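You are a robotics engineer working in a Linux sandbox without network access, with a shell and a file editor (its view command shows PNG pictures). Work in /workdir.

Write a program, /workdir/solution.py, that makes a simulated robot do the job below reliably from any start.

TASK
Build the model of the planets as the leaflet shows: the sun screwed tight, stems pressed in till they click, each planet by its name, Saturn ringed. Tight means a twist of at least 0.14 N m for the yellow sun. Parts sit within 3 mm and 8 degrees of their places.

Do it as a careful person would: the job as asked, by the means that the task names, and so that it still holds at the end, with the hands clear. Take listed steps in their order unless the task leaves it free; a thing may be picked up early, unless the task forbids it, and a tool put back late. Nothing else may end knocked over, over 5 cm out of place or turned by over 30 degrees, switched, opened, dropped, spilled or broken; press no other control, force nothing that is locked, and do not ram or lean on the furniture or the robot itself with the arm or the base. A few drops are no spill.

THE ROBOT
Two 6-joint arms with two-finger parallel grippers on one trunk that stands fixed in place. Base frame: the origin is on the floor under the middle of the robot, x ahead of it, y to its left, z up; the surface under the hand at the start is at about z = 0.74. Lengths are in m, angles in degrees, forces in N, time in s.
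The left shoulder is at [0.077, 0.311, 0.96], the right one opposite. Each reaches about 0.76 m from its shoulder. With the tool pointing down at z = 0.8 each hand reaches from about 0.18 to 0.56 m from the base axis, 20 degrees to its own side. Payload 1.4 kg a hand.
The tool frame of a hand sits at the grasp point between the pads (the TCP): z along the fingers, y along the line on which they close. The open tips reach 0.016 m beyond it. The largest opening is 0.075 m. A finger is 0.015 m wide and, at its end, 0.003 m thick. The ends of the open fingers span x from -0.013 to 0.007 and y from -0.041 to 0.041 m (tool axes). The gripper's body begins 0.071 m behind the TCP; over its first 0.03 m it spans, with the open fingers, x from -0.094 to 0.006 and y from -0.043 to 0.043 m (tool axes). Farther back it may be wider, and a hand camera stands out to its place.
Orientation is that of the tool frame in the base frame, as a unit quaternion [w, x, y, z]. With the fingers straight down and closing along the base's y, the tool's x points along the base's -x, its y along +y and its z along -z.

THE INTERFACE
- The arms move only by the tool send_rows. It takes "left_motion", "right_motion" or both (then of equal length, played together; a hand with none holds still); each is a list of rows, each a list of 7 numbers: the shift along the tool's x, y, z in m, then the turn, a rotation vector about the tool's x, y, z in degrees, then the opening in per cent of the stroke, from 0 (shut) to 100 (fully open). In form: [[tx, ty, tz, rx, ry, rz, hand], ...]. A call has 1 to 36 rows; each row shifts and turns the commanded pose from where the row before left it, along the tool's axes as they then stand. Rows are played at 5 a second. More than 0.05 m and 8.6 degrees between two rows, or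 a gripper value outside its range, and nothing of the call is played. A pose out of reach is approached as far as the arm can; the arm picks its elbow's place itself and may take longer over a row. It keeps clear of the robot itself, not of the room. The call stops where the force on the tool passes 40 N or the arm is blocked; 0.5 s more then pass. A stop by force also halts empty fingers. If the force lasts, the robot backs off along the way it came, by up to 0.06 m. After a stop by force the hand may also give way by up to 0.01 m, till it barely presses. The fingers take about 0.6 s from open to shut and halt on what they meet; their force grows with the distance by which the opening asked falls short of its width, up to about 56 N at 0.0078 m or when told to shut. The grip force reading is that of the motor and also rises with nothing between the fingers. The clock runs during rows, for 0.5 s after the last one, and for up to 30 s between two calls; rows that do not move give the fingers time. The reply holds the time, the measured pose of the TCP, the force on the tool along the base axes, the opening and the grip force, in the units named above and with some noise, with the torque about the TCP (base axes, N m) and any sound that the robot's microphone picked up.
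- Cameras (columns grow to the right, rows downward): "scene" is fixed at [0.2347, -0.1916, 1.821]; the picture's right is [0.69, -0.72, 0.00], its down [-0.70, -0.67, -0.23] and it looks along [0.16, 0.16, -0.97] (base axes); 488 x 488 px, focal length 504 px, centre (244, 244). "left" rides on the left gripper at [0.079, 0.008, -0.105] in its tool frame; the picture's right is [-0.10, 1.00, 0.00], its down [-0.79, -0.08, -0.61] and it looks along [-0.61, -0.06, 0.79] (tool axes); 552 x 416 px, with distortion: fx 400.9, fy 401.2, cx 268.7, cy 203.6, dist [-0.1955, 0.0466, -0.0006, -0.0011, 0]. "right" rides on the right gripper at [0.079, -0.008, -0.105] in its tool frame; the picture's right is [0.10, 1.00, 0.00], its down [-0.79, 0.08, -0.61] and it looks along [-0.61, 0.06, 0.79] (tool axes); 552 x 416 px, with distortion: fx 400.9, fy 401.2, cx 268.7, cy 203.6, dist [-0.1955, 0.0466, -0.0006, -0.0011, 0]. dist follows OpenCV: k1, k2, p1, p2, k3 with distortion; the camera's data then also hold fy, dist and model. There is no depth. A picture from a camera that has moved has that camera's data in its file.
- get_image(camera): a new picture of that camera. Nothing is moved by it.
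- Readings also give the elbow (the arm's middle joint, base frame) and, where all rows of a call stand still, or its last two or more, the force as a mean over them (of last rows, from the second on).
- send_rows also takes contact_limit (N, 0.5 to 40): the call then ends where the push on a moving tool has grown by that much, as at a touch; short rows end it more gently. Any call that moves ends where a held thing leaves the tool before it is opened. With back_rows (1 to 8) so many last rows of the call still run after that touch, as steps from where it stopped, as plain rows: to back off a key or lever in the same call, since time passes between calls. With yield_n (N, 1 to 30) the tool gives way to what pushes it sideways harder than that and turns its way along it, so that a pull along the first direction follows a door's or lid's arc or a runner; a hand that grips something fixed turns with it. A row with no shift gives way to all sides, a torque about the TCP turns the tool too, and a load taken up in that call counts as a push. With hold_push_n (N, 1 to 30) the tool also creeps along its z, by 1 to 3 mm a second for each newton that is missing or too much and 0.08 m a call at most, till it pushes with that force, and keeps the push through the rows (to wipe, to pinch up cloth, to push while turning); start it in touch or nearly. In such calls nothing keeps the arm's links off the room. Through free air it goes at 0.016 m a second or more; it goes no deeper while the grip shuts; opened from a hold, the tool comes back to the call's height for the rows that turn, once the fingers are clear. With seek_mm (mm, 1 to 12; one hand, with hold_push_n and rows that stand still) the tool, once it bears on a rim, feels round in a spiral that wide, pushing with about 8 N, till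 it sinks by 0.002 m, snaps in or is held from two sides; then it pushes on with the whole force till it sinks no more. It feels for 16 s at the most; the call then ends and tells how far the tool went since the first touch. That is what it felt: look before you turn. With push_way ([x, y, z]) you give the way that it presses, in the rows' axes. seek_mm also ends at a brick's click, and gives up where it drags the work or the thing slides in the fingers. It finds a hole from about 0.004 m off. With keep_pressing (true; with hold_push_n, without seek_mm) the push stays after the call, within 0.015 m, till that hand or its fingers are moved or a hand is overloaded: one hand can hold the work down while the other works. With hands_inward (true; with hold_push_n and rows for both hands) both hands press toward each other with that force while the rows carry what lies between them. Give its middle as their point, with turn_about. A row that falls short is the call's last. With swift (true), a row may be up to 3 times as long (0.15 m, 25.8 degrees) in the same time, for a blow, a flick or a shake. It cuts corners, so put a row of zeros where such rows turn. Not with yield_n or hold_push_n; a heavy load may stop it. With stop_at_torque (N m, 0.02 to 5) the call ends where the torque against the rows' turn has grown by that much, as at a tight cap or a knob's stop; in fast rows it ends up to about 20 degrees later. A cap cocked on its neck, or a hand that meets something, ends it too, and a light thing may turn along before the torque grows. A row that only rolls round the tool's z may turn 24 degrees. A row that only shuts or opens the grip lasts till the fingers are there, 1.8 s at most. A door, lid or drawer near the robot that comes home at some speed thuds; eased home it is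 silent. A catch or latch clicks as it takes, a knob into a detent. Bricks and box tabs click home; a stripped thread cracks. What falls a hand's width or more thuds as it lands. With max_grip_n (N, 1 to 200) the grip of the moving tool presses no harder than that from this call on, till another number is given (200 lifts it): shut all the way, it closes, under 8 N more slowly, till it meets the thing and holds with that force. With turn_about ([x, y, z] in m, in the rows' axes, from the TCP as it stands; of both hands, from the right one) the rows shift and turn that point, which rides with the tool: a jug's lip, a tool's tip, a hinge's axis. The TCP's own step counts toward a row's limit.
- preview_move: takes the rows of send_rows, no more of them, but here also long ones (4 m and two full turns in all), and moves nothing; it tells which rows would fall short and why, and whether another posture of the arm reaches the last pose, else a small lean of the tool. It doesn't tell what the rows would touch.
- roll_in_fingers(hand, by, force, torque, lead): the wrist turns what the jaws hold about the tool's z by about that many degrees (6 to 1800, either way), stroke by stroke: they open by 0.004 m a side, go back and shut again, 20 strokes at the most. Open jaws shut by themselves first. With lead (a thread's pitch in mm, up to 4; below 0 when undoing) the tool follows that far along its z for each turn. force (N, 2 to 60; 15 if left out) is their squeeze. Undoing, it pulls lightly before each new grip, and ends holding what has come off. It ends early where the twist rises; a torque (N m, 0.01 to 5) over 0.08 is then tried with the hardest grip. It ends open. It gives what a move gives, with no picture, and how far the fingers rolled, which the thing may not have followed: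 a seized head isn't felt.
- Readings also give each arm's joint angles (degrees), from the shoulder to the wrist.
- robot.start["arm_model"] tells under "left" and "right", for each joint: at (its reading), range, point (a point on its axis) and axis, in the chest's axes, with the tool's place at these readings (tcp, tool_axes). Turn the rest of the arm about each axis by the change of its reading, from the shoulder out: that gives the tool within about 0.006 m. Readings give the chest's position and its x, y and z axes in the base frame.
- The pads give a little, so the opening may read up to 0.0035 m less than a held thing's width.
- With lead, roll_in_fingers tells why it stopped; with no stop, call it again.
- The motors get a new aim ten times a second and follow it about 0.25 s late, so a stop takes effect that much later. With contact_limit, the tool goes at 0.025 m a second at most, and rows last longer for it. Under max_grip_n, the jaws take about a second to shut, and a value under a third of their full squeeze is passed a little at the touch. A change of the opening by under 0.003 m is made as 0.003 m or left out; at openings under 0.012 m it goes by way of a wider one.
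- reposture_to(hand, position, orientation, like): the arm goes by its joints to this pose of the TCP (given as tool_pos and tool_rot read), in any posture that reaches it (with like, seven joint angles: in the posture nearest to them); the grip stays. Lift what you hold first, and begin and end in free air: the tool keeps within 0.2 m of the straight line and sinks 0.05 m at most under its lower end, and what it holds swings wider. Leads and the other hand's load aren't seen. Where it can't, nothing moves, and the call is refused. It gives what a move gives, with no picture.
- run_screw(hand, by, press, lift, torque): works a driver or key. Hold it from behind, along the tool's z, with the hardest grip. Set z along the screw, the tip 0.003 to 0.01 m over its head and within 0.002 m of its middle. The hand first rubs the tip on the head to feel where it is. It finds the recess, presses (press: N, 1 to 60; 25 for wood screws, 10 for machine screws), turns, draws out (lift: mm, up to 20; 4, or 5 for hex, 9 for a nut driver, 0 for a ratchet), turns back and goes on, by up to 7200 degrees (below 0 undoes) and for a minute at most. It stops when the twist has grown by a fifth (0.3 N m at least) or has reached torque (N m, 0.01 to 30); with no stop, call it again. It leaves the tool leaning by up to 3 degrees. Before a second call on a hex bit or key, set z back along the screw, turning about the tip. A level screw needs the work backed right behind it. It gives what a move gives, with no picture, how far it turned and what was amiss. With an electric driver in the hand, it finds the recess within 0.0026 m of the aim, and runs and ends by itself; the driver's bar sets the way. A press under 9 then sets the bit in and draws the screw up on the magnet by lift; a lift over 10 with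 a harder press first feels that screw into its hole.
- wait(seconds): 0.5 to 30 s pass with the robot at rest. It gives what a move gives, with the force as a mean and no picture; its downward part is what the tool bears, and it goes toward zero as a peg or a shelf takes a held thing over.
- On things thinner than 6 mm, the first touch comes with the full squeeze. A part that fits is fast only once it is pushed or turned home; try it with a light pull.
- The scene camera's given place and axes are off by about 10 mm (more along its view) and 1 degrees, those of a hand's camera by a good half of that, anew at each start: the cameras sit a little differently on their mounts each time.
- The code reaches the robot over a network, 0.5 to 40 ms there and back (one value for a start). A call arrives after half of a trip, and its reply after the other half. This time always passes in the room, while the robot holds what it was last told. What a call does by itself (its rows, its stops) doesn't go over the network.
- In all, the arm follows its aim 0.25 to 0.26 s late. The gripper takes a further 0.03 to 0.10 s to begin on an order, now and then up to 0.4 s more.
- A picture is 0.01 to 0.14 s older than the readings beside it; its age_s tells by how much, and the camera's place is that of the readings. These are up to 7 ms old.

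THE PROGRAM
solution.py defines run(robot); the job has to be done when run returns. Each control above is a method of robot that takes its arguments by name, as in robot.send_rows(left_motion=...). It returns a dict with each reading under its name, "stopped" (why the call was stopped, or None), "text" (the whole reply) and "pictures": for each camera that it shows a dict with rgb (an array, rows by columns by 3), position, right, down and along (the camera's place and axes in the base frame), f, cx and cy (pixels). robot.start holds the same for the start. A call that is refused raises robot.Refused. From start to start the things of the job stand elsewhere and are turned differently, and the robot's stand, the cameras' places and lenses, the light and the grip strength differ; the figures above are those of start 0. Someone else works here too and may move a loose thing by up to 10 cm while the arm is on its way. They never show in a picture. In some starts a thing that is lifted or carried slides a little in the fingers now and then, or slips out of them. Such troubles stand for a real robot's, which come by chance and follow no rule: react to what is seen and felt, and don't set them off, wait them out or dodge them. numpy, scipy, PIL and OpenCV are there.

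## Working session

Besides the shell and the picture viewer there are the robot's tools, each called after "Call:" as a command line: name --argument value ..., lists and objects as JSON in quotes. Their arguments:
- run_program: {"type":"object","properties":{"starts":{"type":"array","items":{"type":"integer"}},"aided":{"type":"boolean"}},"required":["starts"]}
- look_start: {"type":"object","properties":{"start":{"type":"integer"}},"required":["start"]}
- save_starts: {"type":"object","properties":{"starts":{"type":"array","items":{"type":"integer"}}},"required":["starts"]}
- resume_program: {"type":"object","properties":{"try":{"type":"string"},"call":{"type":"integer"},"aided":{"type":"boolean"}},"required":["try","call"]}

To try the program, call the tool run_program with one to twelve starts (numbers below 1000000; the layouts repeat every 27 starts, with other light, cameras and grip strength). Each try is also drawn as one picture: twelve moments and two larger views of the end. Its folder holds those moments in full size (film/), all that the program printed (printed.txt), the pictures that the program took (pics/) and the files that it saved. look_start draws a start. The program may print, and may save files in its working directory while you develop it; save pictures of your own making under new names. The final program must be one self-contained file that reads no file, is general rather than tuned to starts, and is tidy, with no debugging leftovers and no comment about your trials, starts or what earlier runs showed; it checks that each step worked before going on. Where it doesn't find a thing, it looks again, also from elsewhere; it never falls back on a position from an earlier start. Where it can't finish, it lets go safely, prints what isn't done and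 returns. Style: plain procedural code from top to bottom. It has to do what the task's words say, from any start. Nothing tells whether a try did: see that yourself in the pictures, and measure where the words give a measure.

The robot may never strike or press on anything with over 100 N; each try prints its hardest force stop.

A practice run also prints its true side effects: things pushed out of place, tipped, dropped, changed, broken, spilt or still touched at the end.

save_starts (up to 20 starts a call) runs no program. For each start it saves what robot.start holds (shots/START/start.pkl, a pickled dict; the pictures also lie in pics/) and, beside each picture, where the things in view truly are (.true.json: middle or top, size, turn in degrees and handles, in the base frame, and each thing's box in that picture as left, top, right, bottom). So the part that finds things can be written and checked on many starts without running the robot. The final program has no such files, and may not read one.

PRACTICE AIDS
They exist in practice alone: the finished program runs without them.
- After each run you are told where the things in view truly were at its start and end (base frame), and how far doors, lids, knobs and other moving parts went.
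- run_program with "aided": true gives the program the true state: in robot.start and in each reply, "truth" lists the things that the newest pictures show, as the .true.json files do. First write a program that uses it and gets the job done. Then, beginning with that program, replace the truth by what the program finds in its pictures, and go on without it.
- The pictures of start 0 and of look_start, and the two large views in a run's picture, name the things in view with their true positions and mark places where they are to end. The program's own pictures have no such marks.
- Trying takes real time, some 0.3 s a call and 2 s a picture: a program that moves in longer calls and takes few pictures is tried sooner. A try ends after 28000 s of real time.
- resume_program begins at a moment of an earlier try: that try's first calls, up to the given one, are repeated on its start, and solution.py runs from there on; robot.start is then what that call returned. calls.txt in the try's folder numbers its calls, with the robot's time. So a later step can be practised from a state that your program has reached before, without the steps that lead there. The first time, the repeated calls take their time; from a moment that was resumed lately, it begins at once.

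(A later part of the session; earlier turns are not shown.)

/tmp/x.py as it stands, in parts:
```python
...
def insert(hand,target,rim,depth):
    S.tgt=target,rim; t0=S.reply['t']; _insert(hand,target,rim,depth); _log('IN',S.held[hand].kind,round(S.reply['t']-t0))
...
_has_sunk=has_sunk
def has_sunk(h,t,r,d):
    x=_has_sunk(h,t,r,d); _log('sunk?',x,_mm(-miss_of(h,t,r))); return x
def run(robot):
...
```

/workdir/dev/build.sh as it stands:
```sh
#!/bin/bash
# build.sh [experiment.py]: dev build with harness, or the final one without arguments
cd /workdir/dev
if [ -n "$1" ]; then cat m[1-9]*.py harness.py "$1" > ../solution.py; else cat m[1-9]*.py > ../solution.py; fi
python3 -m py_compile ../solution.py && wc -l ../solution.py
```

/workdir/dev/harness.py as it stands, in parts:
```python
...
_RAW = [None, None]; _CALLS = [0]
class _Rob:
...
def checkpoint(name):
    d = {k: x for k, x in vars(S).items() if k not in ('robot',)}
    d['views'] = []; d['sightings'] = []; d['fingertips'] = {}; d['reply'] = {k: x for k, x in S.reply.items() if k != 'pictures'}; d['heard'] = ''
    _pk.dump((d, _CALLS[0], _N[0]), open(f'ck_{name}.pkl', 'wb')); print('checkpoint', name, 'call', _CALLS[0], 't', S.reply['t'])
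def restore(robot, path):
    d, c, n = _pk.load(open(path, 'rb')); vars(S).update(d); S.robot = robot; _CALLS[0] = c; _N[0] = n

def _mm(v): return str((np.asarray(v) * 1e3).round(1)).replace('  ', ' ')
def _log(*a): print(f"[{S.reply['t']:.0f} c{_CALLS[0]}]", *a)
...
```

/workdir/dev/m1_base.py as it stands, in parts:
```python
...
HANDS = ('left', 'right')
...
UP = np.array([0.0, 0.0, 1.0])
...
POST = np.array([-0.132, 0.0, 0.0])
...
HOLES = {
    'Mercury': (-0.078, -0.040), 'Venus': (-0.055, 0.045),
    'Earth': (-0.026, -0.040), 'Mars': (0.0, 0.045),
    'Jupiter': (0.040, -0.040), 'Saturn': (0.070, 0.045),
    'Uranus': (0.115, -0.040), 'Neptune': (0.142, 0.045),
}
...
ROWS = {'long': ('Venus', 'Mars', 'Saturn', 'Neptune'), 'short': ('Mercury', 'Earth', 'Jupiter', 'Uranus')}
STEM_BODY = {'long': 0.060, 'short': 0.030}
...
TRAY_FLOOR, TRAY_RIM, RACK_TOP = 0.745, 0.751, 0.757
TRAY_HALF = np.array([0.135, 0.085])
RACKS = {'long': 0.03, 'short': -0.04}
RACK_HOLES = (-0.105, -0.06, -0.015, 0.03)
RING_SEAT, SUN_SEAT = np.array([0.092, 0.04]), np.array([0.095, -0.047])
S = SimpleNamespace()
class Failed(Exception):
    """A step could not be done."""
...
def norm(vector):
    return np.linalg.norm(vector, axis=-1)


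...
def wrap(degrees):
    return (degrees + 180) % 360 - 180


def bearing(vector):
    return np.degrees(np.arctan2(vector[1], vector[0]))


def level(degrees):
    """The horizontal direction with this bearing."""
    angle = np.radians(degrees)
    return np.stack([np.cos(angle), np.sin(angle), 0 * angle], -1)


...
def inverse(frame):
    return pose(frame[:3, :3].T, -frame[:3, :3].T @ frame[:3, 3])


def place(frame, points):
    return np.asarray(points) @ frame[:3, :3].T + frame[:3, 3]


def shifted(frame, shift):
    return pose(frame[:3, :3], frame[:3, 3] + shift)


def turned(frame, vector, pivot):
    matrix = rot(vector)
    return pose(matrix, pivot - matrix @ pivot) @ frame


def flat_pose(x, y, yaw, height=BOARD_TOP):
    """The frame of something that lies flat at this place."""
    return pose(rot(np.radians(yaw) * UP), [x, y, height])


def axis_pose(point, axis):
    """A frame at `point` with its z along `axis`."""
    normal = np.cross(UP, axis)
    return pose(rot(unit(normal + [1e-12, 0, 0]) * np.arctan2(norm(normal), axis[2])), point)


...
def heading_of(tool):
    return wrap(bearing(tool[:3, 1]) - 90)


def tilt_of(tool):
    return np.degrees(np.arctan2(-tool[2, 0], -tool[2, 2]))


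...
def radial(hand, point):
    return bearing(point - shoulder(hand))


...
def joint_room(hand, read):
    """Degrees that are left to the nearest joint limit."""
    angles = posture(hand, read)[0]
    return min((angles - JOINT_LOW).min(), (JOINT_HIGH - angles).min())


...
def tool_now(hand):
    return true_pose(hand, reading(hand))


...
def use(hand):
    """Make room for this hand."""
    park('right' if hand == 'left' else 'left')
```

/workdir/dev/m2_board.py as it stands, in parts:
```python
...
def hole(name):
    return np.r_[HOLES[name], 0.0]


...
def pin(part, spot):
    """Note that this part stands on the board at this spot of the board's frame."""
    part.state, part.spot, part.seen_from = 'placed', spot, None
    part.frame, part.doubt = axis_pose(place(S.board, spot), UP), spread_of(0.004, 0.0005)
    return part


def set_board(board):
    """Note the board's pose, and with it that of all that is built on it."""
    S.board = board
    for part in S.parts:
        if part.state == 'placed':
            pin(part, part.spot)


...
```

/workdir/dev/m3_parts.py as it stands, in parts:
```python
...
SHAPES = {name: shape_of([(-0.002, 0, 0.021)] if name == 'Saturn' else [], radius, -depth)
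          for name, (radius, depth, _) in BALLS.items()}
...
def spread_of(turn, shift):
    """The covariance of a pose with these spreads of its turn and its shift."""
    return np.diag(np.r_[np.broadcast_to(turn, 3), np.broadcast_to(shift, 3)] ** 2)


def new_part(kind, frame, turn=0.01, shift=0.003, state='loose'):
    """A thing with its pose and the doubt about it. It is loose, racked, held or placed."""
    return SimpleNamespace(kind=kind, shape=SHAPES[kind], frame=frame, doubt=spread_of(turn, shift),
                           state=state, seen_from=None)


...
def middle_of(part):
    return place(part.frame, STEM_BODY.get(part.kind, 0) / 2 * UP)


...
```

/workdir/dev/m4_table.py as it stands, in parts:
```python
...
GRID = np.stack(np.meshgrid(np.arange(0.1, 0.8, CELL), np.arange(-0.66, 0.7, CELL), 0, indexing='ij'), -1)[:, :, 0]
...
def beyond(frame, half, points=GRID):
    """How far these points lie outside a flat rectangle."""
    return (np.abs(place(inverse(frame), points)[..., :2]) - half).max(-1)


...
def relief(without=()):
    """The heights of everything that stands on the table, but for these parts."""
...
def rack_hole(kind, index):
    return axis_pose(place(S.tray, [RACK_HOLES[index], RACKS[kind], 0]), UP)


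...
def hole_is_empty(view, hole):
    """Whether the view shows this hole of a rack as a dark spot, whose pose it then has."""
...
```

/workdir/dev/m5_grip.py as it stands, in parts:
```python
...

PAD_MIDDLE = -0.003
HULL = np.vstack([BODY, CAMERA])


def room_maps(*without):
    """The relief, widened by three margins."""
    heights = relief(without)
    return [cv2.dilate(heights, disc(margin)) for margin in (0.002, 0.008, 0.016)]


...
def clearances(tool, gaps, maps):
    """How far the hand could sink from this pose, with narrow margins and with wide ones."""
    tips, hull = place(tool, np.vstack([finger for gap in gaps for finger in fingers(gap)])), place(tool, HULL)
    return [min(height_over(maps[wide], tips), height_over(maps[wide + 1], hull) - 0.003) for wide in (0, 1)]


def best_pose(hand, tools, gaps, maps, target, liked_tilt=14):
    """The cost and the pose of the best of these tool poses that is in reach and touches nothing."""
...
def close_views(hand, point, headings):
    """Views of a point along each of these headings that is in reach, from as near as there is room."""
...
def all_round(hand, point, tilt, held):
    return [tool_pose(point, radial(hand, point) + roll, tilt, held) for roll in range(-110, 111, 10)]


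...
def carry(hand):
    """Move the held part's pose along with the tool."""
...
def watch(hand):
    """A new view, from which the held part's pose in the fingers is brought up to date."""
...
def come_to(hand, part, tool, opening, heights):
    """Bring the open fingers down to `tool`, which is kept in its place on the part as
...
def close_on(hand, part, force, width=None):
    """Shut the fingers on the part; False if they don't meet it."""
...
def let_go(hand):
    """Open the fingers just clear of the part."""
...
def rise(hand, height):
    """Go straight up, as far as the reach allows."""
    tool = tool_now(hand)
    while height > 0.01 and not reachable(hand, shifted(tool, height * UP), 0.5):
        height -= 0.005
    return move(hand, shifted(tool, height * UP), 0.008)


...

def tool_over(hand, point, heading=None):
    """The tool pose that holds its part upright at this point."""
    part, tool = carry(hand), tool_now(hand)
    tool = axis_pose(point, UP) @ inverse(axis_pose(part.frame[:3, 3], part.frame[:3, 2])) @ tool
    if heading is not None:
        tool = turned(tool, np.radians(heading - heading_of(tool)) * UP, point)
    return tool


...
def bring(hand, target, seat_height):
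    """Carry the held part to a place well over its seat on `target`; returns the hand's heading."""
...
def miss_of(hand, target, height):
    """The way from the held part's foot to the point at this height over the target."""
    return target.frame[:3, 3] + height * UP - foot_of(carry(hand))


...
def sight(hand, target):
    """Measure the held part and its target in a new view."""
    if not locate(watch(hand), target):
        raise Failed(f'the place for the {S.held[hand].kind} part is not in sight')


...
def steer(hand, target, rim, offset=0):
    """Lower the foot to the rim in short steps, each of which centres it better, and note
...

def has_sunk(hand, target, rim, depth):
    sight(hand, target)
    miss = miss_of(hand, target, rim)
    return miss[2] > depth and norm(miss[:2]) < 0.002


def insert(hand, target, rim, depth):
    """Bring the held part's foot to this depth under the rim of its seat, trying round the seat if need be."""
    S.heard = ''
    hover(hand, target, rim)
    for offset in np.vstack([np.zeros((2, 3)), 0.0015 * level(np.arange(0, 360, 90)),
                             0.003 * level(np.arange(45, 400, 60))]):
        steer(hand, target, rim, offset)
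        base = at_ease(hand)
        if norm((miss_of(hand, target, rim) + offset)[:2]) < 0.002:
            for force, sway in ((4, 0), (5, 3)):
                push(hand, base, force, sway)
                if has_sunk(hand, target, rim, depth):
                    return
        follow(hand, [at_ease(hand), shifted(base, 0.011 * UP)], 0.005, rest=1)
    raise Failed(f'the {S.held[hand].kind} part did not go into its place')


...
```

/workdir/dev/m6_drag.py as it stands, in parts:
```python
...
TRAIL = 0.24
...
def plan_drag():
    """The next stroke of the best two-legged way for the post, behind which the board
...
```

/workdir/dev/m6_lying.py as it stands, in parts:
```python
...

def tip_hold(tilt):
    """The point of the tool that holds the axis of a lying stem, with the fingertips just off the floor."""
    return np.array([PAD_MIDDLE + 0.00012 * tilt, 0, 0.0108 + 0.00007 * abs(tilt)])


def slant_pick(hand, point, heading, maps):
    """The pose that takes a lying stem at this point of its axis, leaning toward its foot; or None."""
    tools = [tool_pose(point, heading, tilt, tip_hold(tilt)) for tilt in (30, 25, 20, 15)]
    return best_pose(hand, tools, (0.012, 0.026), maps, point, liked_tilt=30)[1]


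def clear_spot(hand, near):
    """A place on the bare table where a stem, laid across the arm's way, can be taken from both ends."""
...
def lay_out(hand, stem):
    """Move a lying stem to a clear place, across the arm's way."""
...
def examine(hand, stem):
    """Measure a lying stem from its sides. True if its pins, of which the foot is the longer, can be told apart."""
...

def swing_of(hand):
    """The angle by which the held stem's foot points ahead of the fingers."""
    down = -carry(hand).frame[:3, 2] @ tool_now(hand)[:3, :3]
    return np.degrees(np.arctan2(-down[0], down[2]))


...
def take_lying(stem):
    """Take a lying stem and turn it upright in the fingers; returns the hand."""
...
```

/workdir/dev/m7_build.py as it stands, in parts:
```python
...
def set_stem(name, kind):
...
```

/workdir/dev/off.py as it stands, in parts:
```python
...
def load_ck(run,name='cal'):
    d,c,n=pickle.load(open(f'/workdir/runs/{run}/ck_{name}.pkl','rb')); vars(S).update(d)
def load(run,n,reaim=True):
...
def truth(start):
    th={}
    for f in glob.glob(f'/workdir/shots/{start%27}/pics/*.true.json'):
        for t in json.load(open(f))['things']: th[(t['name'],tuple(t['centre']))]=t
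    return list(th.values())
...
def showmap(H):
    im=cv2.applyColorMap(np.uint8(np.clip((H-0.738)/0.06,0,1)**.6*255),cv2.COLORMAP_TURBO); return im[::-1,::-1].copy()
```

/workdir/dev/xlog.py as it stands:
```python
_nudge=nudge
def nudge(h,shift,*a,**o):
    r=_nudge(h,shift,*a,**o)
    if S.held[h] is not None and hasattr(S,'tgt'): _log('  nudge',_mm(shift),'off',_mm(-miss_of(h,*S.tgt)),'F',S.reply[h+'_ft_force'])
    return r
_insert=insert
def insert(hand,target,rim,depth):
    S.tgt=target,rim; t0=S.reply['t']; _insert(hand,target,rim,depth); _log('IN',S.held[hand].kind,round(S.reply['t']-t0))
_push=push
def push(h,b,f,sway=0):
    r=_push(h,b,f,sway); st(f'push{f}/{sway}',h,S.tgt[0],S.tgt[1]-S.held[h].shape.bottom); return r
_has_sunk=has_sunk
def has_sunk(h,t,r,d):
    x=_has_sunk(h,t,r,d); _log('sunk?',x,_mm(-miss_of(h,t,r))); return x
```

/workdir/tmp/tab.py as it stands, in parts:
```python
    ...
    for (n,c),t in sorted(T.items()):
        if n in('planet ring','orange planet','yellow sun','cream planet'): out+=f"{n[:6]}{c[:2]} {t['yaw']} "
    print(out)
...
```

Call:
resume_program --try "027_start3" --call 1158 --aided true

```text
start 3: the program ran to its end; ended at 1367 s after 55 calls; force stops 0; side effects: none; picture: runs/030_start3/film.png
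truly, at the start (base frame, m): planet board middle [0.515, 0.083, 0.77], turned -84.0 degrees; grey planet middle [0.513, -0.276, 0.754], turned -89.0 degrees; cream planet middle [0.447, -0.197, 0.757], turned -89.0 degrees; blue planet middle [0.581, -0.274, 0.757], turned -89.0 degrees; red planet middle [0.512, -0.196, 0.755], turned -89.0 degrees; orange planet middle [0.652, -0.193, 0.766], turned -89.0 degrees; planet ring middle [0.632, 0.41, 0.755], turned -90.0 degrees; beige planet middle [0.653, -0.273, 0.762], turned -89.0 degrees; teal planet middle [0.448, -0.277, 0.76], turned -89.0 degrees; purple planet middle [0.58, -0.194, 0.759], turned -89.0 degrees; short silver stem middle [0.391, 0.317, 0.749], turned 156.0 degrees; long gold stem middle [0.435, 0.4, 0.786], turned -90.0 degrees; short silver stem middle [0.48, 0.33, 0.771], turned -90.0 degrees; long gold stem middle [0.48, 0.4, 0.786], turned -90.0 degrees; short silver stem middle [0.525, 0.33, 0.771], turned -90.0 degrees; long gold stem middle [0.525, 0.4, 0.786], turned -90.0 degrees
truly, at the end (base frame, m): planet board middle [0.399, 0.041, 0.77], turned -47.0 degrees; grey planet middle [0.513, -0.276, 0.754], turned -89.0 degrees; cream planet middle [0.447, -0.197, 0.757], turned -89.0 degrees; blue planet middle [0.581, -0.274, 0.757], turned -89.0 degrees; red planet middle [0.512, -0.196, 0.755], turned -89.0 degrees; orange planet middle [0.652, -0.193, 0.766], turned -89.0 degrees; planet ring middle [0.632, 0.41, 0.755], turned -90.0 degrees; beige planet middle [0.653, -0.273, 0.762], turned -89.0 degrees; teal planet middle [0.448, -0.277, 0.76], turned -89.0 degrees; purple planet middle [0.58, -0.194, 0.759], turned -89.0 degrees; short silver stem middle [0.31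, 0.322, 0.746], turned -174.0 degrees; long gold stem middle [0.395, 0.112, 0.79], turned -132.0 degrees; short silver stem middle [0.317, 0.071, 0.775], turned -140.0 degrees; long gold stem middle [0.432, 0.072, 0.79], turned -135.0 degrees; short silver stem middle [0.352, 0.033, 0.775], turned -136.0 degrees; long gold stem middle [0.48, 0.02, 0.79], turned -135.0 degrees
[1320 c1159] l {'max_grip_n': 200} stop: None F [-0.1, -0.3, -1.7] gap 0.0105 tool [315.6 326.1 795.9] tilt25.1 cmd-read [1.5 0. 2.5] []
[1324 c1163] shut [(58.1, 0.0105), (58.1, 0.0105), (57.6, 0.0105), (57.7, 0.0105)] [([0.31, 0.322, 0.783], 90)] []
[1325 c1164] l {'max_grip_n': 200} stop: None F [-0.7, -0.9, -1.0] gap 0.0105 tool [316.4 326.4 797. ] tilt25.3 cmd-read [ 0.7 -0.3 1.4] []
[1329 c1168] 0.0105 [(0.1, 0.0105), (0.1, 0.0105), (0.1, 0.0105), (0.1, 0.0105)] [([0.31, 0.322, 0.746], 90)] []
[1330 c1170] l {'max_grip_n': 200} stop: None F [-1.3, -0.2, 0.4] gap 0.0 tool [317.2 326.2 797.6] tilt25.3 cmd-read [-0.1 -0.2 0.8] []
[1334 c1174] shut [(39.3, 0.0), (39.2, 0.0), (39.3, 0.0), (38.7, 0.0)] [([0.31, 0.322, 0.746], 90)] []
[1335 c1175] l {'max_grip_n': 200} stop: None F [1.0, 0.5, 0.4] gap 0.0111 tool [317.5 326.6 797.5] tilt25.3 cmd-read [-0.4 -0.6 1. ] []
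[1339 c1179] 0.011 [(0.1, 0.0111), (0.1, 0.0111), (0.0, 0.0111), (0.1, 0.0111)] [([0.31, 0.322, 0.746], 90)] []
[1340 c1181] l {'max_grip_n': 200} stop: None F [-0.3, 0.1, 1.1] gap 0.0 tool [317.5 326.3 797.4] tilt25.3 cmd-read [-0.4 -0.3 1. ] []
[1343 c1185] shut [(44.3, 0.0), (44.7, 0.0), (43.9, 0.0), (44.6, 0.0)] [([0.31, 0.322, 0.746], 90)] []
[1344 c1186] l {'max_grip_n': 200} stop: None F [0.8, 0.2, -0.7] gap 0.0111 tool [317.6 326.3 797.5] tilt25.3 cmd-read [-0.5 -0.3 1. ] []
[1348 c1190] 0.0113 [(0.0, 0.0111), (0.2, 0.0111), (0.0, 0.0111), (0.1, 0.0111)] [([0.31, 0.322, 0.746], 90)] []
[1349 c1192] l {'max_grip_n': 200} stop: None F [0.2, -0.1, 0.4] gap 0.0 tool [317.5 326.2 797.4] tilt25.2 cmd-read [-0.4 -0.2 1. ] []
[1353 c1196] shut [(44.5, 0.0), (44.5, 0.0), (44.6, 0.0), (44.5, 0.0)] [([0.31, 0.322, 0.746], 90)] []
[1354 c1197] l {'max_grip_n': 200} stop: None F [0.6, 0.8, 0.5] gap 0.012 tool [317.5 326.1 797.4] tilt25.2 cmd-read [-0.4 -0.1 1. ] []
[1358 c1201] 0.0116 [(0.0, 0.012), (0.0, 0.012), (0.0, 0.012), (0.0, 0.012)] [([0.31, 0.322, 0.746], 90)] []
[1359 c1203] l {'max_grip_n': 200} stop: None F [0.0, 0.0, -0.2] gap 0.0 tool [317.5 326.1 797.4] tilt25.2 cmd-read [-0.4 -0.1 1. ] []
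[1362 c1207] shut [(44.8, 0.0), (44.5, 0.0), (44.9, 0.0), (44.8, 0.0)] [([0.31, 0.322, 0.746], 90)] []
[1364 c1208] l {'max_grip_n': 200} stop: None F [-0.2, 0.8, 0.3] gap 0.012 tool [317.5 326.1 797.4] tilt25.2 cmd-read [-0.4 -0.1 1. ] []
[1367 c1212] 0.0119 [(0.1, 0.012), (0.2, 0.012), (0.1, 0.012), (0.0, 0.012)] [([0.31, 0.322, 0.746], 90)] []
```

```bash
cd /workdir; cat dev/off.py; ls shots/3 shots/3/pics; python3 -c "
import json
d=json.load(open('shots/3/pics/000_scene.true.json'))
d=d if isinstance(d,list) else d.get('things',d)
for t in d: print({k:v for k,v in t.items() if k!='box'})
" | cut -c1-220
cp -r dev tmp/dev_bak2
```

```text
# offline helper: exec all modules, load views
import glob,pickle,json,os,sys,time
for f in sorted(glob.glob('/workdir/dev/m[1-9]*.py')): exec(compile(open(f).read(),f,'exec'))
np.set_printoptions(precision=4,suppress=True,linewidth=200)
class _Fake:
    def get_image(s,camera): return {'pictures':{camera:s.p}}
def load_ck(run,name='cal'):
    d,c,n=pickle.load(open(f'/workdir/runs/{run}/ck_{name}.pkl','rb')); vars(S).update(d)
def load(run,n,reaim=True):
    d=pickle.load(open(f'/workdir/runs/{run}/v{n:03d}.pkl','rb'))
    S.robot=_Fake(); S.robot.p=dict(rgb=d['rgb8'],f=d['focal'][0],fy=d['focal'][1],cx=d['centre'][0]+.5,cy=d['centre'][1]+.5,dist=d['dist'])
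    h=d['hand']; old=getattr(S,'reply',None)
    v=rotvec(d['read'][:3,:3]) if np.trace(d['read'][:3,:3])>-0.99 else cv2.Rodrigues(d['read'][:3,:3])[0].ravel(); a=norm(v)
    S.reply={h+'_tool_rot':[np.cos(a/2),*(np.sin(a/2)*v/a)],h+'_tool_pos':d['read'][:3,3],h+'_finger_gap':d['gap']}
    view=look(h); view.read=d['read']
    if reaim: aim(view)
    else: view.tool,view.camera=d['tool'],d['camera']
    view.d=d; view.n=n
    return view
def count(run): return len(glob.glob(f'/workdir/runs/{run}/v*.pkl'))
def canvas(view,z=2): return cv2.resize(view.d['rgb8'][...,::-1].copy(),None,fx=z,fy=z,interpolation=cv2.INTER_CUBIC)
def dots(im,view,pts,col=(0,0,255),z=2,r=1):
    for p in project(view,np.asarray(pts).reshape(-1,3)): cv2.circle(im,tuple(int(v) for v in ((p+.5)*z-.5)*16),r*12,col,-1,cv2.LINE_AA,4)
def sheet(ims,cols,path='/workdir/tmp/a.png',flip=True):
    ims=[i[::-1,::-1] if flip else i for i in ims]
    while len(ims)%cols: ims.append(np.zeros_like(ims[0]))
    cv2.imwrite(path,np.vstack([np.hstack(ims[i:i+cols]) for i in range(0,len(ims),cols)]))
def truth(start):
    th={}
    for f in glob.glob(f'/workdir/shots/{start%27}/pics/*.true.json'):
        for t in json.load(open(f))['things']: th[(t['name'],tuple(t['centre']))]=t
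    return list(th.values())
RUNS=['009_start3','009_start14','010_start5','010_start16','010_start20','010_start26','010_start13']

def load_old(run):
    "checkpoints made with the older gauge: lift by 4 mm; returns all views"
    load_ck(run)
    for h in HANDS: S.errors[h][8]+=0.004
    S.board=flattened(S.board); S.cast={}; S.parts=[]; S.tray=None
    S.bare,S.low=np.zeros(GRID.shape[:2],bool),np.zeros(GRID.shape[:2],bool)
    vs=[load(run,n) for n in range(1,count(run)+1)]
    for h in HANDS: learn_cast(h,[v for v in vs if v.hand==h][1:9])
    return vs
def showmap(H):
    im=cv2.applyColorMap(np.uint8(np.clip((H-0.738)/0.06,0,1)**.6*255),cv2.COLORMAP_TURBO); return im[::-1,::-1].copy()
shots/3:
pics
start.pkl

shots/3/pics:
000_left.json
000_left.png
000_left.true.json
000_right.json
000_right.png
000_right.true.json
000_scene.json
000_scene.png
000_scene.true.json
{'name': 'planet board', 'centre': [0.515, 0.083, 0.77], 'size': [0.34, 0.16, 0.061], 'yaw': -84.0, 'tilt': 0, 'foot_top_z': [0.74, 0.801]}
{'name': 'grey planet', 'centre': [0.513, -0.276, 0.754], 'size': [0.019, 0.019, 0.017], 'yaw': -89.0, 'tilt': 0, 'foot_top_z': [0.745, 0.762]}
{'name': 'cream planet', 'centre': [0.447, -0.197, 0.757], 'size': [0.025, 0.025, 0.023], 'yaw': -89.0, 'tilt': 0, 'foot_top_z': [0.745, 0.768]}
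{'name': 'blue planet', 'centre': [0.581, -0.274, 0.757], 'size': [0.026, 0.026, 0.024], 'yaw': -89.0, 'tilt': 0, 'foot_top_z': [0.745, 0.769]}
{'name': 'red planet', 'centre': [0.512, -0.196, 0.755], 'size': [0.021, 0.021, 0.019], 'yaw': -89.0, 'tilt': 0, 'foot_top_z': [0.745, 0.764]}
{'name': 'orange planet', 'centre': [0.652, -0.193, 0.766], 'size': [0.044, 0.044, 0.043], 'yaw': -89.0, 'tilt': 0, 'foot_top_z': [0.745, 0.788]}
{'name': 'planet ring', 'centre': [0.632, 0.41, 0.755], 'size': [0.058, 0.058, 0.004], 'yaw': -90.0, 'tilt': 0, 'foot_top_z': [0.753, 0.757]}
{'name': 'beige planet', 'centre': [0.653, -0.273, 0.762], 'size': [0.042, 0.042, 0.035], 'yaw': -89.0, 'tilt': 0, 'foot_top_z': [0.745, 0.78]}
{'name': 'teal planet', 'centre': [0.448, -0.277, 0.76], 'size': [0.031, 0.031, 0.03], 'yaw': -89.0, 'tilt': 0, 'foot_top_z': [0.745, 0.775]}
{'name': 'purple planet', 'centre': [0.58, -0.194, 0.759], 'size': [0.03, 0.03, 0.029], 'yaw': -89.0, 'tilt': 0, 'foot_top_z': [0.745, 0.774]}
{'name': 'short silver stem', 'centre': [0.391, 0.317, 0.749], 'size': [0.012, 0.012, 0.048], 'yaw': 156.0, 'tilt': 103, 'foot_top_z': [0.738, 0.761]}
{'name': 'long gold stem', 'centre': [0.435, 0.4, 0.786], 'size': [0.012, 0.012, 0.078], 'yaw': -90.0, 'tilt': 0, 'foot_top_z': [0.747, 0.825]}
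{'name': 'short silver stem', 'centre': [0.48, 0.33, 0.771], 'size': [0.012, 0.012, 0.048], 'yaw': -90.0, 'tilt': 0, 'foot_top_z': [0.747, 0.795]}
{'name': 'long gold stem', 'centre': [0.48, 0.4, 0.786], 'size': [0.012, 0.012, 0.078], 'yaw': -90.0, 'tilt': 0, 'foot_top_z': [0.747, 0.825]}
{'name': 'short silver stem', 'centre': [0.525, 0.33, 0.771], 'size': [0.012, 0.012, 0.048], 'yaw': -90.0, 'tilt': 0, 'foot_top_z': [0.747, 0.795]}
{'name': 'long gold stem', 'centre': [0.525, 0.4, 0.786], 'size': [0.012, 0.012, 0.078], 'yaw': -90.0, 'tilt': 0, 'foot_top_z': [0.747, 0.825]}
```

View /workdir/runs/030_start3/film.png

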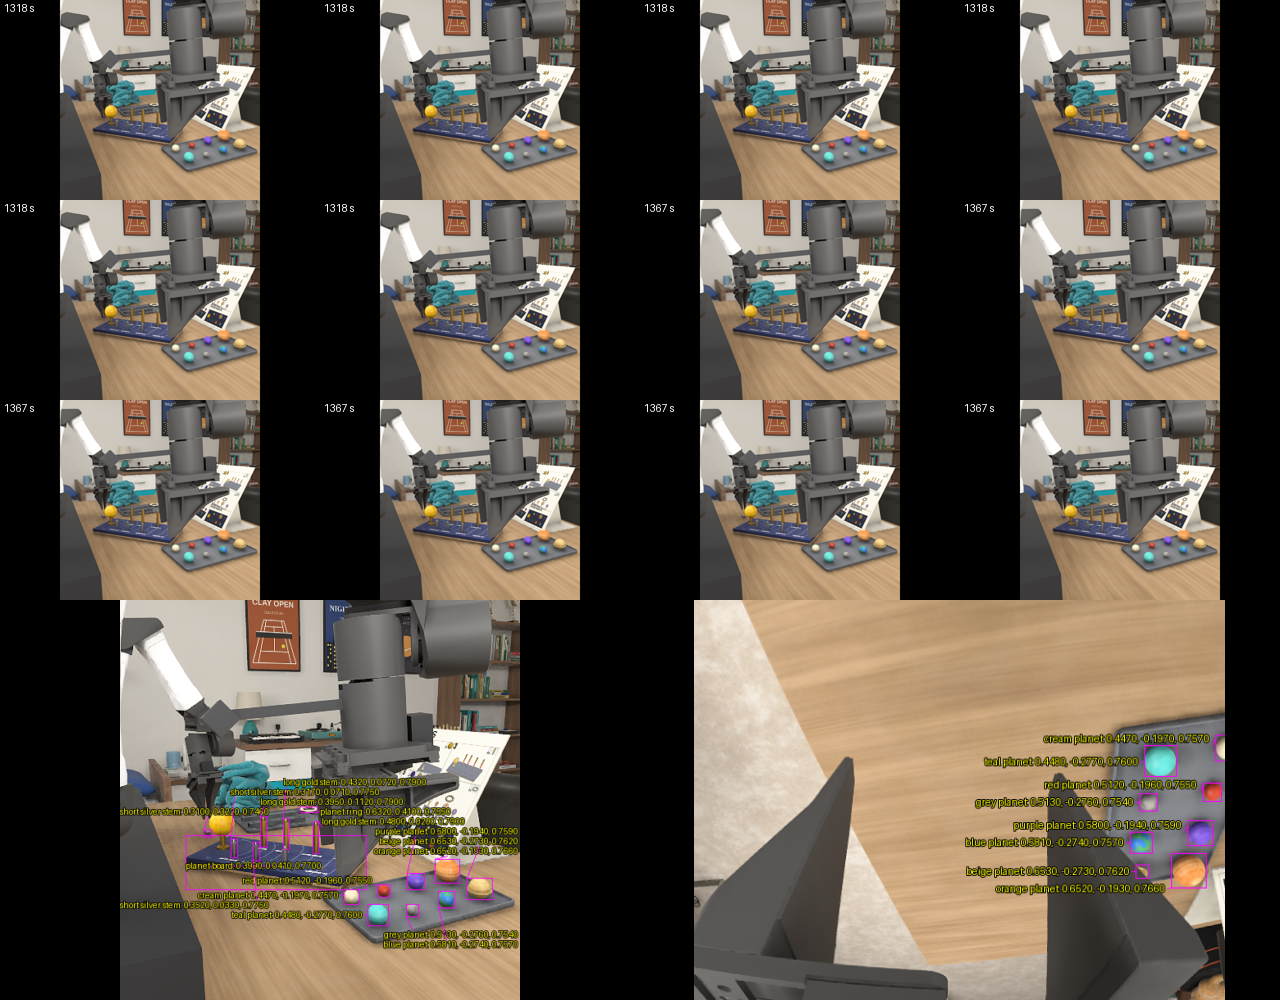

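```bash
cd /workdir/dev; cat > world.py <<'EOF'
exec(open('/workdir/dev/off.py').read())
NAMES={'grey planet':'Mercury','cream planet':'Venus','blue planet':'Earth','red planet':'Mars','orange planet':'Jupiter','beige planet':'Saturn','teal planet':'Uranus','purple planet':'Neptune','planet ring':'ring','yellow sun':'sun'}
def world(start,errors=None):
    T=truth(start)
    S.errors=errors or {h:np.zeros(21) for h in HANDS}; S.parts=[]; S.placed={}; S.hand='left'; S.held={h:None for h in HANDS}
    b=[t for t in T if t['name']=='planet board'][0]; S.board=flat_pose(*b['centre'][:2],b['yaw'])
    S.bare=np.ones(GRID.shape[:2],bool); S.low=np.ones(GRID.shape[:2],bool)
    P={NAMES[t['name']]:t for t in T if t['name'] in NAMES}
    pl=[k for k in HOLES if k in P]
    yaw=P[pl[0]]['yaw']+90; c=np.array([P[k]['centre'] for k in pl]); F=flat_pose(0,0,yaw); loc=place(inverse(F),c); mid=place(F,(loc.min(0)+loc.max(0))/2)
    S.bare&=beyond(flat_pose(*mid[:2],yaw),np.array([0.14,0.08]))>0
    L=[t for t in T if t['name']=='long gold stem']; yaw=L[0]['yaw']+90
    F=flat_pose(0,0,yaw); loc=place(inverse(F),np.array([t['centre'] for t in L]))
    if 'ring' in P: o=place(inverse(F),P['ring']['centre'])[:2]-RING_SEAT
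    else: o=np.array([loc[:,0].min()-RACK_HOLES[0],loc[:,1].mean()-RACKS['long']])
    S.tray=flat_pose(*place(F,np.r_[o,0])[:2],yaw,RACK_TOP)
    S.bare&=beyond(S.tray,TRAY_HALF)>0
    for k in pl: S.parts.append(new_part(k,axis_pose(np.r_[P[k]['centre'][:2],TRAY_FLOOR-SHAPES[k].bottom],UP)))
    S.parts.append(new_part('ring',axis_pose(np.r_[place(S.tray,np.r_[RING_SEAT,0])[:2],0.755],UP)))
    S.parts.append(new_part('sun',axis_pose(np.r_[place(S.tray,np.r_[SUN_SEAT,0])[:2],0.772],UP)))
    for kind in ROWS:
        for i in range(4): S.parts.append(new_part(kind,rack_hole(kind,i),state='racked'))
    S.placed['post']=pin(new_part('post',np.eye(4)),POST); S.parts.append(S.placed['post'])
    return len(pl)
def drag_all():
    n=0
    for _ in range(8):
        s=plan_drag()
        if s is None: break
        n+=1
        for k in range(10):
            p=place(S.board,POST); set_board(shifted(turned(S.board,-(s/10@S.board[:3,1])/TRAIL*UP,p),s/10))
    return n
def put(kind,spot,name=None):
    c=[p for p in S.parts if p.kind==kind and p.state!='placed']
    p=c[0] if c else new_part(kind,np.eye(4))
    if not c: S.parts.append(p)
    pin(p,spot)
    if name: S.placed[name]=p
    return p
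EOF
cat > /tmp/t7.py <<'EOF'
exec(open('/workdir/dev/world.py').read())
out={}
for s in range(int(sys.argv[1]),27,2):
    n=world(s); b0=S.board; k=drag_all(); out[s]=S.board
    put('sun',POST+0.0556*UP)
    for name in ROWS['long']: put('long',hole(name),name)
    maps=room_maps(); res=[]
    for name in ROWS['short']:
        seat=place(S.board,hole(name)); r=[]
        for tilt in (57,61):
            c,t=best_pose('left',all_round('left',seat+0.021*UP,tilt,[-0.004,0,0.012]),[0.012,0.026],maps,seat,57)
            r.append('--' if t is None else f"{c:.0f}/{wrap(heading_of(t)-radial('left',seat)):.0f}")
        res.append(' '.join(r))
    print(s,n,f"{b0[:2,3].round(2)} {bearing(b0[:3,0]):.0f} -> {k} {S.board[:2,3].round(2)} {bearing(S.board[:3,0]):.0f} |",' | '.join(res),flush=True)
pickle.dump(out,open(f'/workdir/tmp/boards{sys.argv[1]}.pkl','wb'))
EOF
time (python3 /tmp/t7.py 0 > /tmp/o0 & python3 /tmp/t7.py 1 > /tmp/o1; wait); sort -n /tmp/o0 /tmp/o1
```

```text
0 8 [0.44 0.  ] -168 -> 3 [0.35 0.03] -125 | 5/0 8/-40 | 6/-30 8/-40 | 5/-30 7/-30 | 5/-30 17/-20
1 8 [ 0.46 -0.04] 137 -> 5 [0.29 0.03] 83 | 17/-80 20/-80 | 30/-80 -- | 20/-50 -- | 9/-60 11/-60
2 7 [0.46 0.16] -19 -> 4 [0.36 0.  ] 40 | -- -- | -- -- | -- -- | -- --
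3 8 [0.52 0.08] -84 -> 4 [0.37 0.07] -34 | -- -- | -- -- | 8/50 9/50 | 8/50 9/50
4 7 [0.51 0.09] -94 -> 6 [0.37 0.07] -38 | -- -- | -- -- | 6/40 9/50 | 6/40 8/40
5 8 [0.52 0.13] -116 -> 4 [0.37 0.1 ] -37 | -- -- | -- -- | 6/40 8/40 | 6/40 8/40
6 8 [0.52 0.03] -64 -> 5 [0.37 0.05] -42 | -- -- | -- -- | 6/40 8/40 | 6/40 8/40
7 8 [0.49 0.07] -89 -> 3 [0.37 0.07] -31 | -- -- | -- -- | 8/50 9/50 | 8/50 9/50
8 8 [0.46 0.08] -21 -> 3 [ 0.37 -0.04] 31 | -- -- | -- -- | -- -- | -- --
9 8 [0.48 0.11] -150 -> 4 [0.33 0.04] -116 | 9/-40 11/-40 | 9/-30 12/-30 | 7/-30 10/-20 | -- --
10 8 [0.44 0.19] 21 -> 4 [0.34 0.02] 56 | -- -- | -- -- | 29/-80 -- | 29/-80 33/-80
11 8 [0.48 0.01] -159 -> 2 [ 0.36 -0.01] -135 | 0/0 3/0 | 1/0 4/0 | 2/-10 5/-10 | 5/-30 6/-30
12 8 [0.44 0.07] 163 -> 3 [0.37 0.1 ] -163 | 0/0 3/0 | 5/0 8/0 | 8/-50 9/-50 | 9/-60 11/-60
13 8 [ 0.44 -0.13] 26 -> 8 [ 0.38 -0.01] -35 | -- -- | -- -- | 8/50 9/50 | 8/50 9/50
14 8 [0.48 0.12] -10 -> 3 [0.37 0.05] 15 | -- -- | -- -- | -- -- | -- --
15 8 [0.45 0.12] -165 -> 4 [0.31 0.07] -106 | 25/-40 27/-40 | -- -- | -- -- | -- --
16 8 [0.48 0.12] 165 -> 5 [0.3  0.05] 89 | 17/-80 21/-80 | 30/-80 34/-80 | 20/-50 -- | 9/-60 11/-60
17 8 [0.47 0.05] -161 -> 3 [0.36 0.04] -126 | 5/0 8/-40 | 6/-30 8/-40 | 5/-30 8/-30 | 5/-30 6/-30
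18 8 [0.54 0.03] -90 -> 4 [0.38 0.04] -43 | -- -- | -- -- | 6/40 8/40 | 6/40 8/40
19 8 [0.49 0.14] -173 -> 3 [0.36 0.11] -173 | 2/-10 5/-10 | 6/-40 8/-40 | 8/-50 10/-50 | 9/-60 14/-60
20 8 [0.45 0.1 ] -1 -> 3 [ 0.36 -0.03] 38 | -- -- | -- -- | -- -- | -- --
21 8 [0.46 0.07] 159 -> 5 [0.29 0.03] 83 | 17/-80 20/-80 | 30/-80 -- | 20/-50 -- | 9/-60 11/-60
22 8 [0.49 0.17] 92 -> 4 [0.33 0.02] 63 | -- -- | -- -- | 23/-70 -- | 18/-80 22/-80
23 8 [0.47 0.03] -176 -> 5 [0.35 0.03] -123 | 6/-40 8/-40 | 6/-40 8/-40 | 6/-30 8/-30 | 15/-20 18/-30
24 8 [0.5  0.07] -94 -> 4 [0.37 0.06] -34 | -- -- | -- -- | 8/50 9/50 | 8/50 9/50
25 8 [0.49 0.12] -176 -> 7 [0.3  0.04] 90 | 17/-80 21/-80 | 18/-80 34/-80 | 20/-50 -- | 8/-50 9/-50
26 7 [0.45 0.19] 151 -> 6 [0.29 0.03] 83 | 17/-80 21/-80 | 30/-80 -- | 20/-50 -- | 9/-60 11/-60
real	0m48.342s
user	1m32.806s
sys	0m1.636s
```

```bash
cd /workdir/dev; python3 - <<'EOF'
s=open('m6_lying.py').read()
a=s.index('def swing_of(hand):')
s=s[:a]+'''def take_lying(hand, stem):
    """Take a lying stem with the fingers leaning far toward its foot."""
    for _ in range(3):
        if examine(hand, stem):
            point = place(stem.frame, (STEM_BODY[stem.kind] - 0.009) * UP)
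            tool = slant_pick(hand, point, bearing(stem.frame[:3, 2]), room_maps(stem))
            if tool is not None:
                if not (come_to(hand, stem, shifted(tool, -0.002 * UP), 0.026, (0.05, 0.02))
                        and close_on(hand, stem, 200)):
                    break
                rise(hand, 0.04)
                return
        stem = lay_out(hand, stem)
    raise Failed('the loose stem could not be taken')


def empty_rack_hole(hand):
    """The empty hole of the racks that has the most room for a hand that leans far forward."""
    maps, plans = room_maps(), []
    for kind, index in product(RACKS, range(len(RACK_HOLES))):
        point = rack_hole(kind, index)[:3, 3]
        if all(norm((middle_of(part) - point)[:2]) > 0.015 for part in S.parts):
            tools = all_round(hand, point + 0.021 * UP, 90 + SLANTS[-1], tip_hold(SLANTS[-1]))
            plans.append((best_pose(hand, tools, (0.012, 0.026), maps, point)[0], kind, index))
    for cost, kind, index in sorted(plans)[:2]:
        hole = new_part('rack hole', rack_hole(kind, index), 0.01, 0.003)
        headings = radial(hand, hole.frame[:3, 3]) + np.array([-45, 45, 0])
        if cost < np.inf and sum(hole_is_empty(view, hole) for view in close_views(hand, hole.frame[:3, 3], headings)):
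            return hole
    raise Failed('there is no free hole in the racks')


def stand_up(stem):
    """Stand a lying stem up in a rack, where it can be taken like the others."""
    hand = 'left'
    use(hand)
    hole = empty_rack_hole(hand)
    _log('hole', _mm(hole.frame[:3, 3]))
    take_lying(hand, stem)
    watch(hand)
    checkpoint('picked')
    bring(hand, hole, 0)
    checkpoint('over')
    insert(hand, hole, 0, 0.003)
    stem = let_go(hand)
    rise(hand, 0.035)
    stem.frame, stem.doubt, stem.state = axis_pose(hole.frame[:3, 3], UP), spread_of(0.02, 0.002), 'racked'


'''
s=s.replace('''def tip_hold(tilt):''','''SLANTS = (-34, -31, -28)


def tip_hold(tilt):''')
s=s.replace("for tilt in (30, 25, 20, 15)]","for tilt in SLANTS]").replace("liked_tilt=30)[1]","liked_tilt=SLANTS[0])[1]")
open('m6_lying.py','w').write(s)
s=open('m5_grip.py').read()
old=s[s.index("    for offset in np.vstack([np.zeros((2, 3))"):s.index("        steer(hand, target, rim, offset)")]
s=s.replace(old,'''    heading = heading_of(tool_now(hand))
    for distance, angle in TRIES:
        offset = 0.001 * distance * level(heading + angle)
''')
s=s.replace('''def tool_over(hand, point, heading=None):''','''# Places round a seat at which a part is tried: millimetres, and degrees from the camera's line of sight.
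TRIES = [(0, 0), (0, 0), (1.5, 0), (1.5, 180), (1.5, 90), (1.5, 270), (3, 0), (3, 180),
         (2.7, 45), (2.7, 135), (2.7, 225), (2.7, 315), (4.5, 0), (4.5, 180)]


def tool_over(hand, point, heading=None):''')
s=s.replace('''def has_sunk(hand, target, rim, depth):
    sight(hand, target)
    miss = miss_of(hand, target, rim)
    return miss[2] > depth and norm(miss[:2]) < 0.002''','''def has_sunk(hand, target, rim, depth, offset):
    sight(hand, target)
    miss = miss_of(hand, target, rim)
    return miss[2] > depth and norm((miss + offset / 2)[:2]) < 0.002 + norm(offset) / 2''').replace("has_sunk(hand, target, rim, depth):\n                    return","has_sunk(hand, target, rim, depth, offset):\n                    return")
open('m5_grip.py','w').write(s)
s=open('xlog.py').read()
s=s.replace("def has_sunk(h,t,r,d):\n    x=_has_sunk(h,t,r,d);","def has_sunk(h,t,r,d,o):\n    x=_has_sunk(h,t,r,d,o);").replace("_mm(-miss_of(h,t,r))); return x","_mm(-miss_of(h,t,r)),'est',_mm(middle_of(carry(h))),'true',_true(carry(h))); return x")
s+='''def _true(p):
    c=[t for t in (_RAW[1] or []) if isinstance(t,dict) and 'centre' in t]
    t=min(c,key=lambda t:norm(np.array(t['centre'])-middle_of(p)),default=None)
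    return t and (t['name'],t['centre'],t['tilt'])
'''
open('xlog.py','w').write(s)
EOF
cat > x14.py <<'EOF'
def run(robot):
    restore(_Rob(robot),'/workdir/runs/026_start3/ck_seen.pkl')
    S.setbacks=0; S.last_seen={}; S.clear_height=0.88
    stem=[p for p in S.parts if p.kind=='short' and p.state=='loose'][0]
    stand_up(stem); checkpoint('stood')
    set_stem('Uranus','short'); checkpoint('in')
EOF
cat xlib.py xlog.py x14.py > /tmp/x.py; ./build.sh /tmp/x.py
cat > /tmp/t8.py <<'EOF'
exec(open('/workdir/dev/off.py').read())
load_ck('026_start3','seen')
t=time.time()
maps=room_maps(*[p for p in S.parts if p.kind=='short' and p.state=='loose'])
print(clear_spot('left',np.array([.31,.32,.75])),time.time()-t)
for kind, index in product(RACKS, range(4)):
    point = rack_hole(kind, index)[:3, 3]
    tools = all_round('left', point + 0.021 * UP, 90 + SLANTS[-1], tip_hold(SLANTS[-1]))
    c,t=best_pose('left', tools, (0.012, 0.026), maps, point); print(kind,index,point,c,t is not None and heading_of(t))
EOF
python3 /tmp/t8.py
```

```text
2038 ../solution.py
[0.3319 0.4268 0.746 ] 0.25526928901672363
long 0 [0.4462 0.3933 0.757 ] inf False
long 1 [0.4912 0.3916 0.757 ] inf False
long 2 [0.5362 0.3899 0.757 ] inf False
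long 3 [0.5811 0.3881 0.757 ] inf False
short 0 [0.4436 0.3233 0.757 ] inf False
short 1 [0.4885 0.3216 0.757 ] inf False
short 2 [0.5335 0.3199 0.757 ] inf False
short 3 [0.5785 0.3182 0.757 ] inf False
```

```bash
cat > /tmp/t8.py <<'EOF'
exec(open('/workdir/dev/off.py').read())
load_ck('026_start3','seen')
maps=room_maps(*[p for p in S.parts if p.kind=='short' and p.state=='loose'])
cv2.imwrite('/workdir/tmp/a.png',cv2.resize(showmap(relief()),None,fx=2,fy=2))
for kind, index in [('long',0),('short',0),('short',3)]:
  point = rack_hole(kind, index)[:3, 3]
  for tilt in (56,59,62):
    tools = all_round('left', point + 0.021 * UP, tilt, tip_hold(tilt-90))[5:-5:3]
    print(kind,index,tilt,[(round(heading_of(t)),round(t[2,3],3),round(joint_room('left',t)),np.round(np.array(clearances(t,[0.012,0.026],maps))*1e3).tolist()) for t in tools])
EOF
python3 /tmp/t8.py
```

```text
long 0 56 [(-46, np.float64(0.78), 34, [-2.0, -2.0]), (-16, np.float64(0.78), 31, [9.0, 9.0]), (14, np.float64(0.78), 24, [9.0, 9.0]), (44, np.float64(0.78), 31, [9.0, 9.0]), (74, np.float64(0.78), 34, [9.0, 9.0])]
long 0 59 [(-46, np.float64(0.779), 31, [-8.0, -11.0]), (-16, np.float64(0.779), 30, [0.0, 0.0]), (14, np.float64(0.779), 22, [0.0, 0.0]), (44, np.float64(0.779), 30, [0.0, 0.0]), (74, np.float64(0.779), 31, [0.0, 0.0])]
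long 0 62 [(-46, np.float64(0.778), 27, [-17.0, -19.0]), (-16, np.float64(0.778), 28, [-8.0, -8.0]), (14, np.float64(0.778), 18, [-8.0, -8.0]), (44, np.float64(0.778), 28, [-8.0, -8.0]), (74, np.float64(0.778), 27, [-8.0, -8.0])]
short 0 56 [(-57, np.float64(0.78), 34, [9.0, 9.0]), (-27, np.float64(0.78), 28, [9.0, 9.0]), (3, np.float64(0.78), 21, [9.0, 9.0]), (33, np.float64(0.78), 28, [9.0, -13.0]), (63, np.float64(0.78), 34, [-13.0, -13.0])]
short 0 59 [(-57, np.float64(0.779), 30, [0.0, 0.0]), (-27, np.float64(0.779), 27, [0.0, 0.0]), (3, np.float64(0.779), 19, [0.0, 0.0]), (33, np.float64(0.779), 27, [0.0, -22.0]), (63, np.float64(0.779), 30, [-22.0, -22.0])]
short 0 62 [(-57, np.float64(0.778), 27, [-8.0, -8.0]), (-27, np.float64(0.778), 25, [-8.0, -8.0]), (3, np.float64(0.778), 16, [-8.0, -8.0]), (33, np.float64(0.778), 25, [-8.0, -30.0]), (63, np.float64(0.778), 27, [-30.0, -30.0])]
short 3 56 [(-58, np.float64(0.78), 35, [-2.0, -2.0]), (-28, np.float64(0.78), 57, [-8.0, -8.0]), (2, np.float64(0.78), 52, [-6.0, -8.0]), (32, np.float64(0.78), 57, [9.0, 0.0]), (62, np.float64(0.78), 35, [9.0, 9.0])]
short 3 59 [(-58, np.float64(0.779), 32, [-11.0, -11.0]), (-28, np.float64(0.779), 55, [-17.0, -17.0]), (2, np.float64(0.779), 45, [-15.0, -17.0]), (32, np.float64(0.779), 55, [0.0, -7.0]), (62, np.float64(0.779), 32, [0.0, 0.0])]
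short 3 62 [(-58, np.float64(0.778), 29, [-19.0, -19.0]), (-28, np.float64(0.778), 52, [-25.0, -25.0]), (2, np.float64(0.778), 39, [-23.0, -25.0]), (32, np.float64(0.778), 52, [-8.0, -15.0]), (62, np.float64(0.778), 29, [-8.0, -8.0])]
```

View /workdir/tmp/a.png

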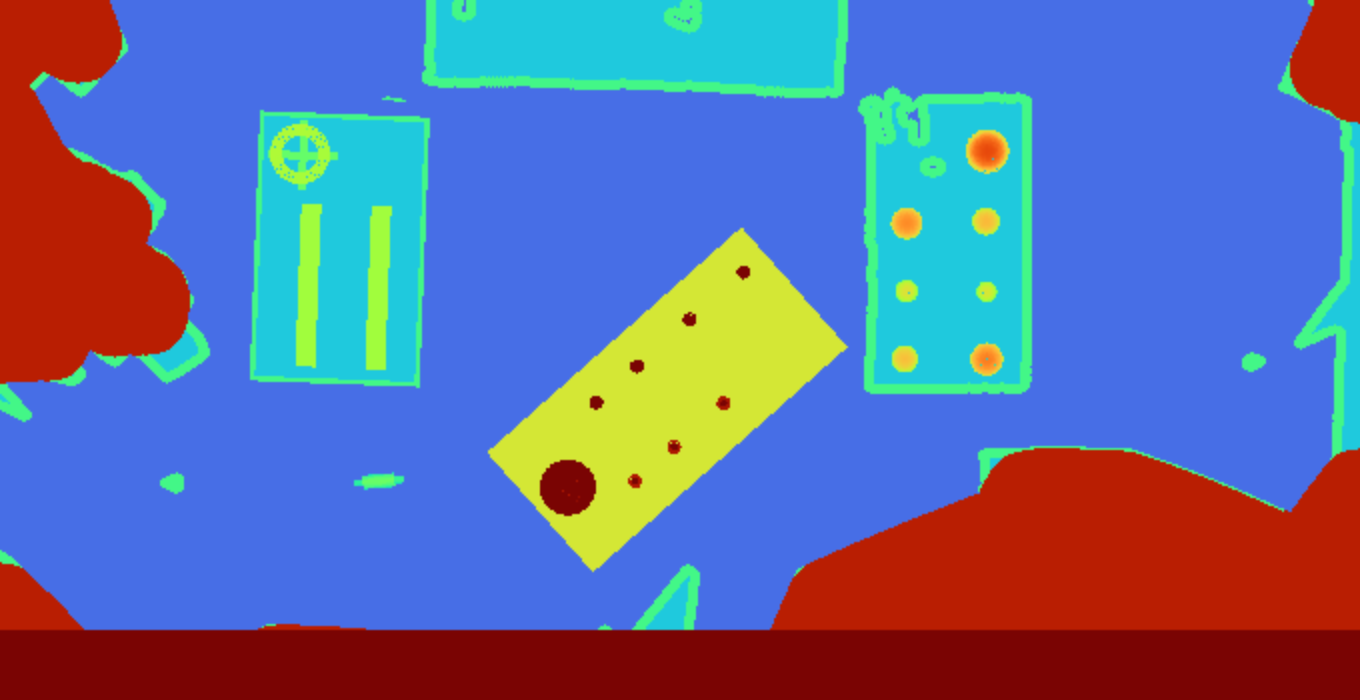

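```bash
cd /workdir/dev; python3 - <<'EOF'
s=open('m5_grip.py').read()
s=s.replace('''    """The tool pose that holds its part upright at this point."""
    part, tool = carry(hand), tool_now(hand)
    tool = axis_pose(point, UP) @ inverse(axis_pose(part.frame[:3, 3], part.frame[:3, 2])) @ tool
''','''    """The tool pose that holds its part at this point, as upright as the camera's room allows."""
    part, tool = carry(hand), tool_now(hand)
    tool = axis_pose(point, UP) @ inverse(axis_pose(part.frame[:3, 3], part.frame[:3, 2])) @ tool
    tool = turned(tool, np.radians(max(tilt_of(tool) - STEEPEST, 0)) * tool[:3, 1], point)
''').replace("PAD_MIDDLE = -0.003\n","PAD_MIDDLE = -0.003\nSTEEPEST = 54\n")
open('m5_grip.py','w').write(s)
s=open('m6_lying.py').read()
s=s.replace("90 + SLANTS[-1], tip_hold(SLANTS[-1]))","STEEPEST, tip_hold(SLANTS[0]))")
open('m6_lying.py','w').write(s)
EOF
cat xlib.py xlog.py x14.py > /tmp/x.py; ./build.sh /tmp/x.py
```

```text
2040 ../solution.py
```

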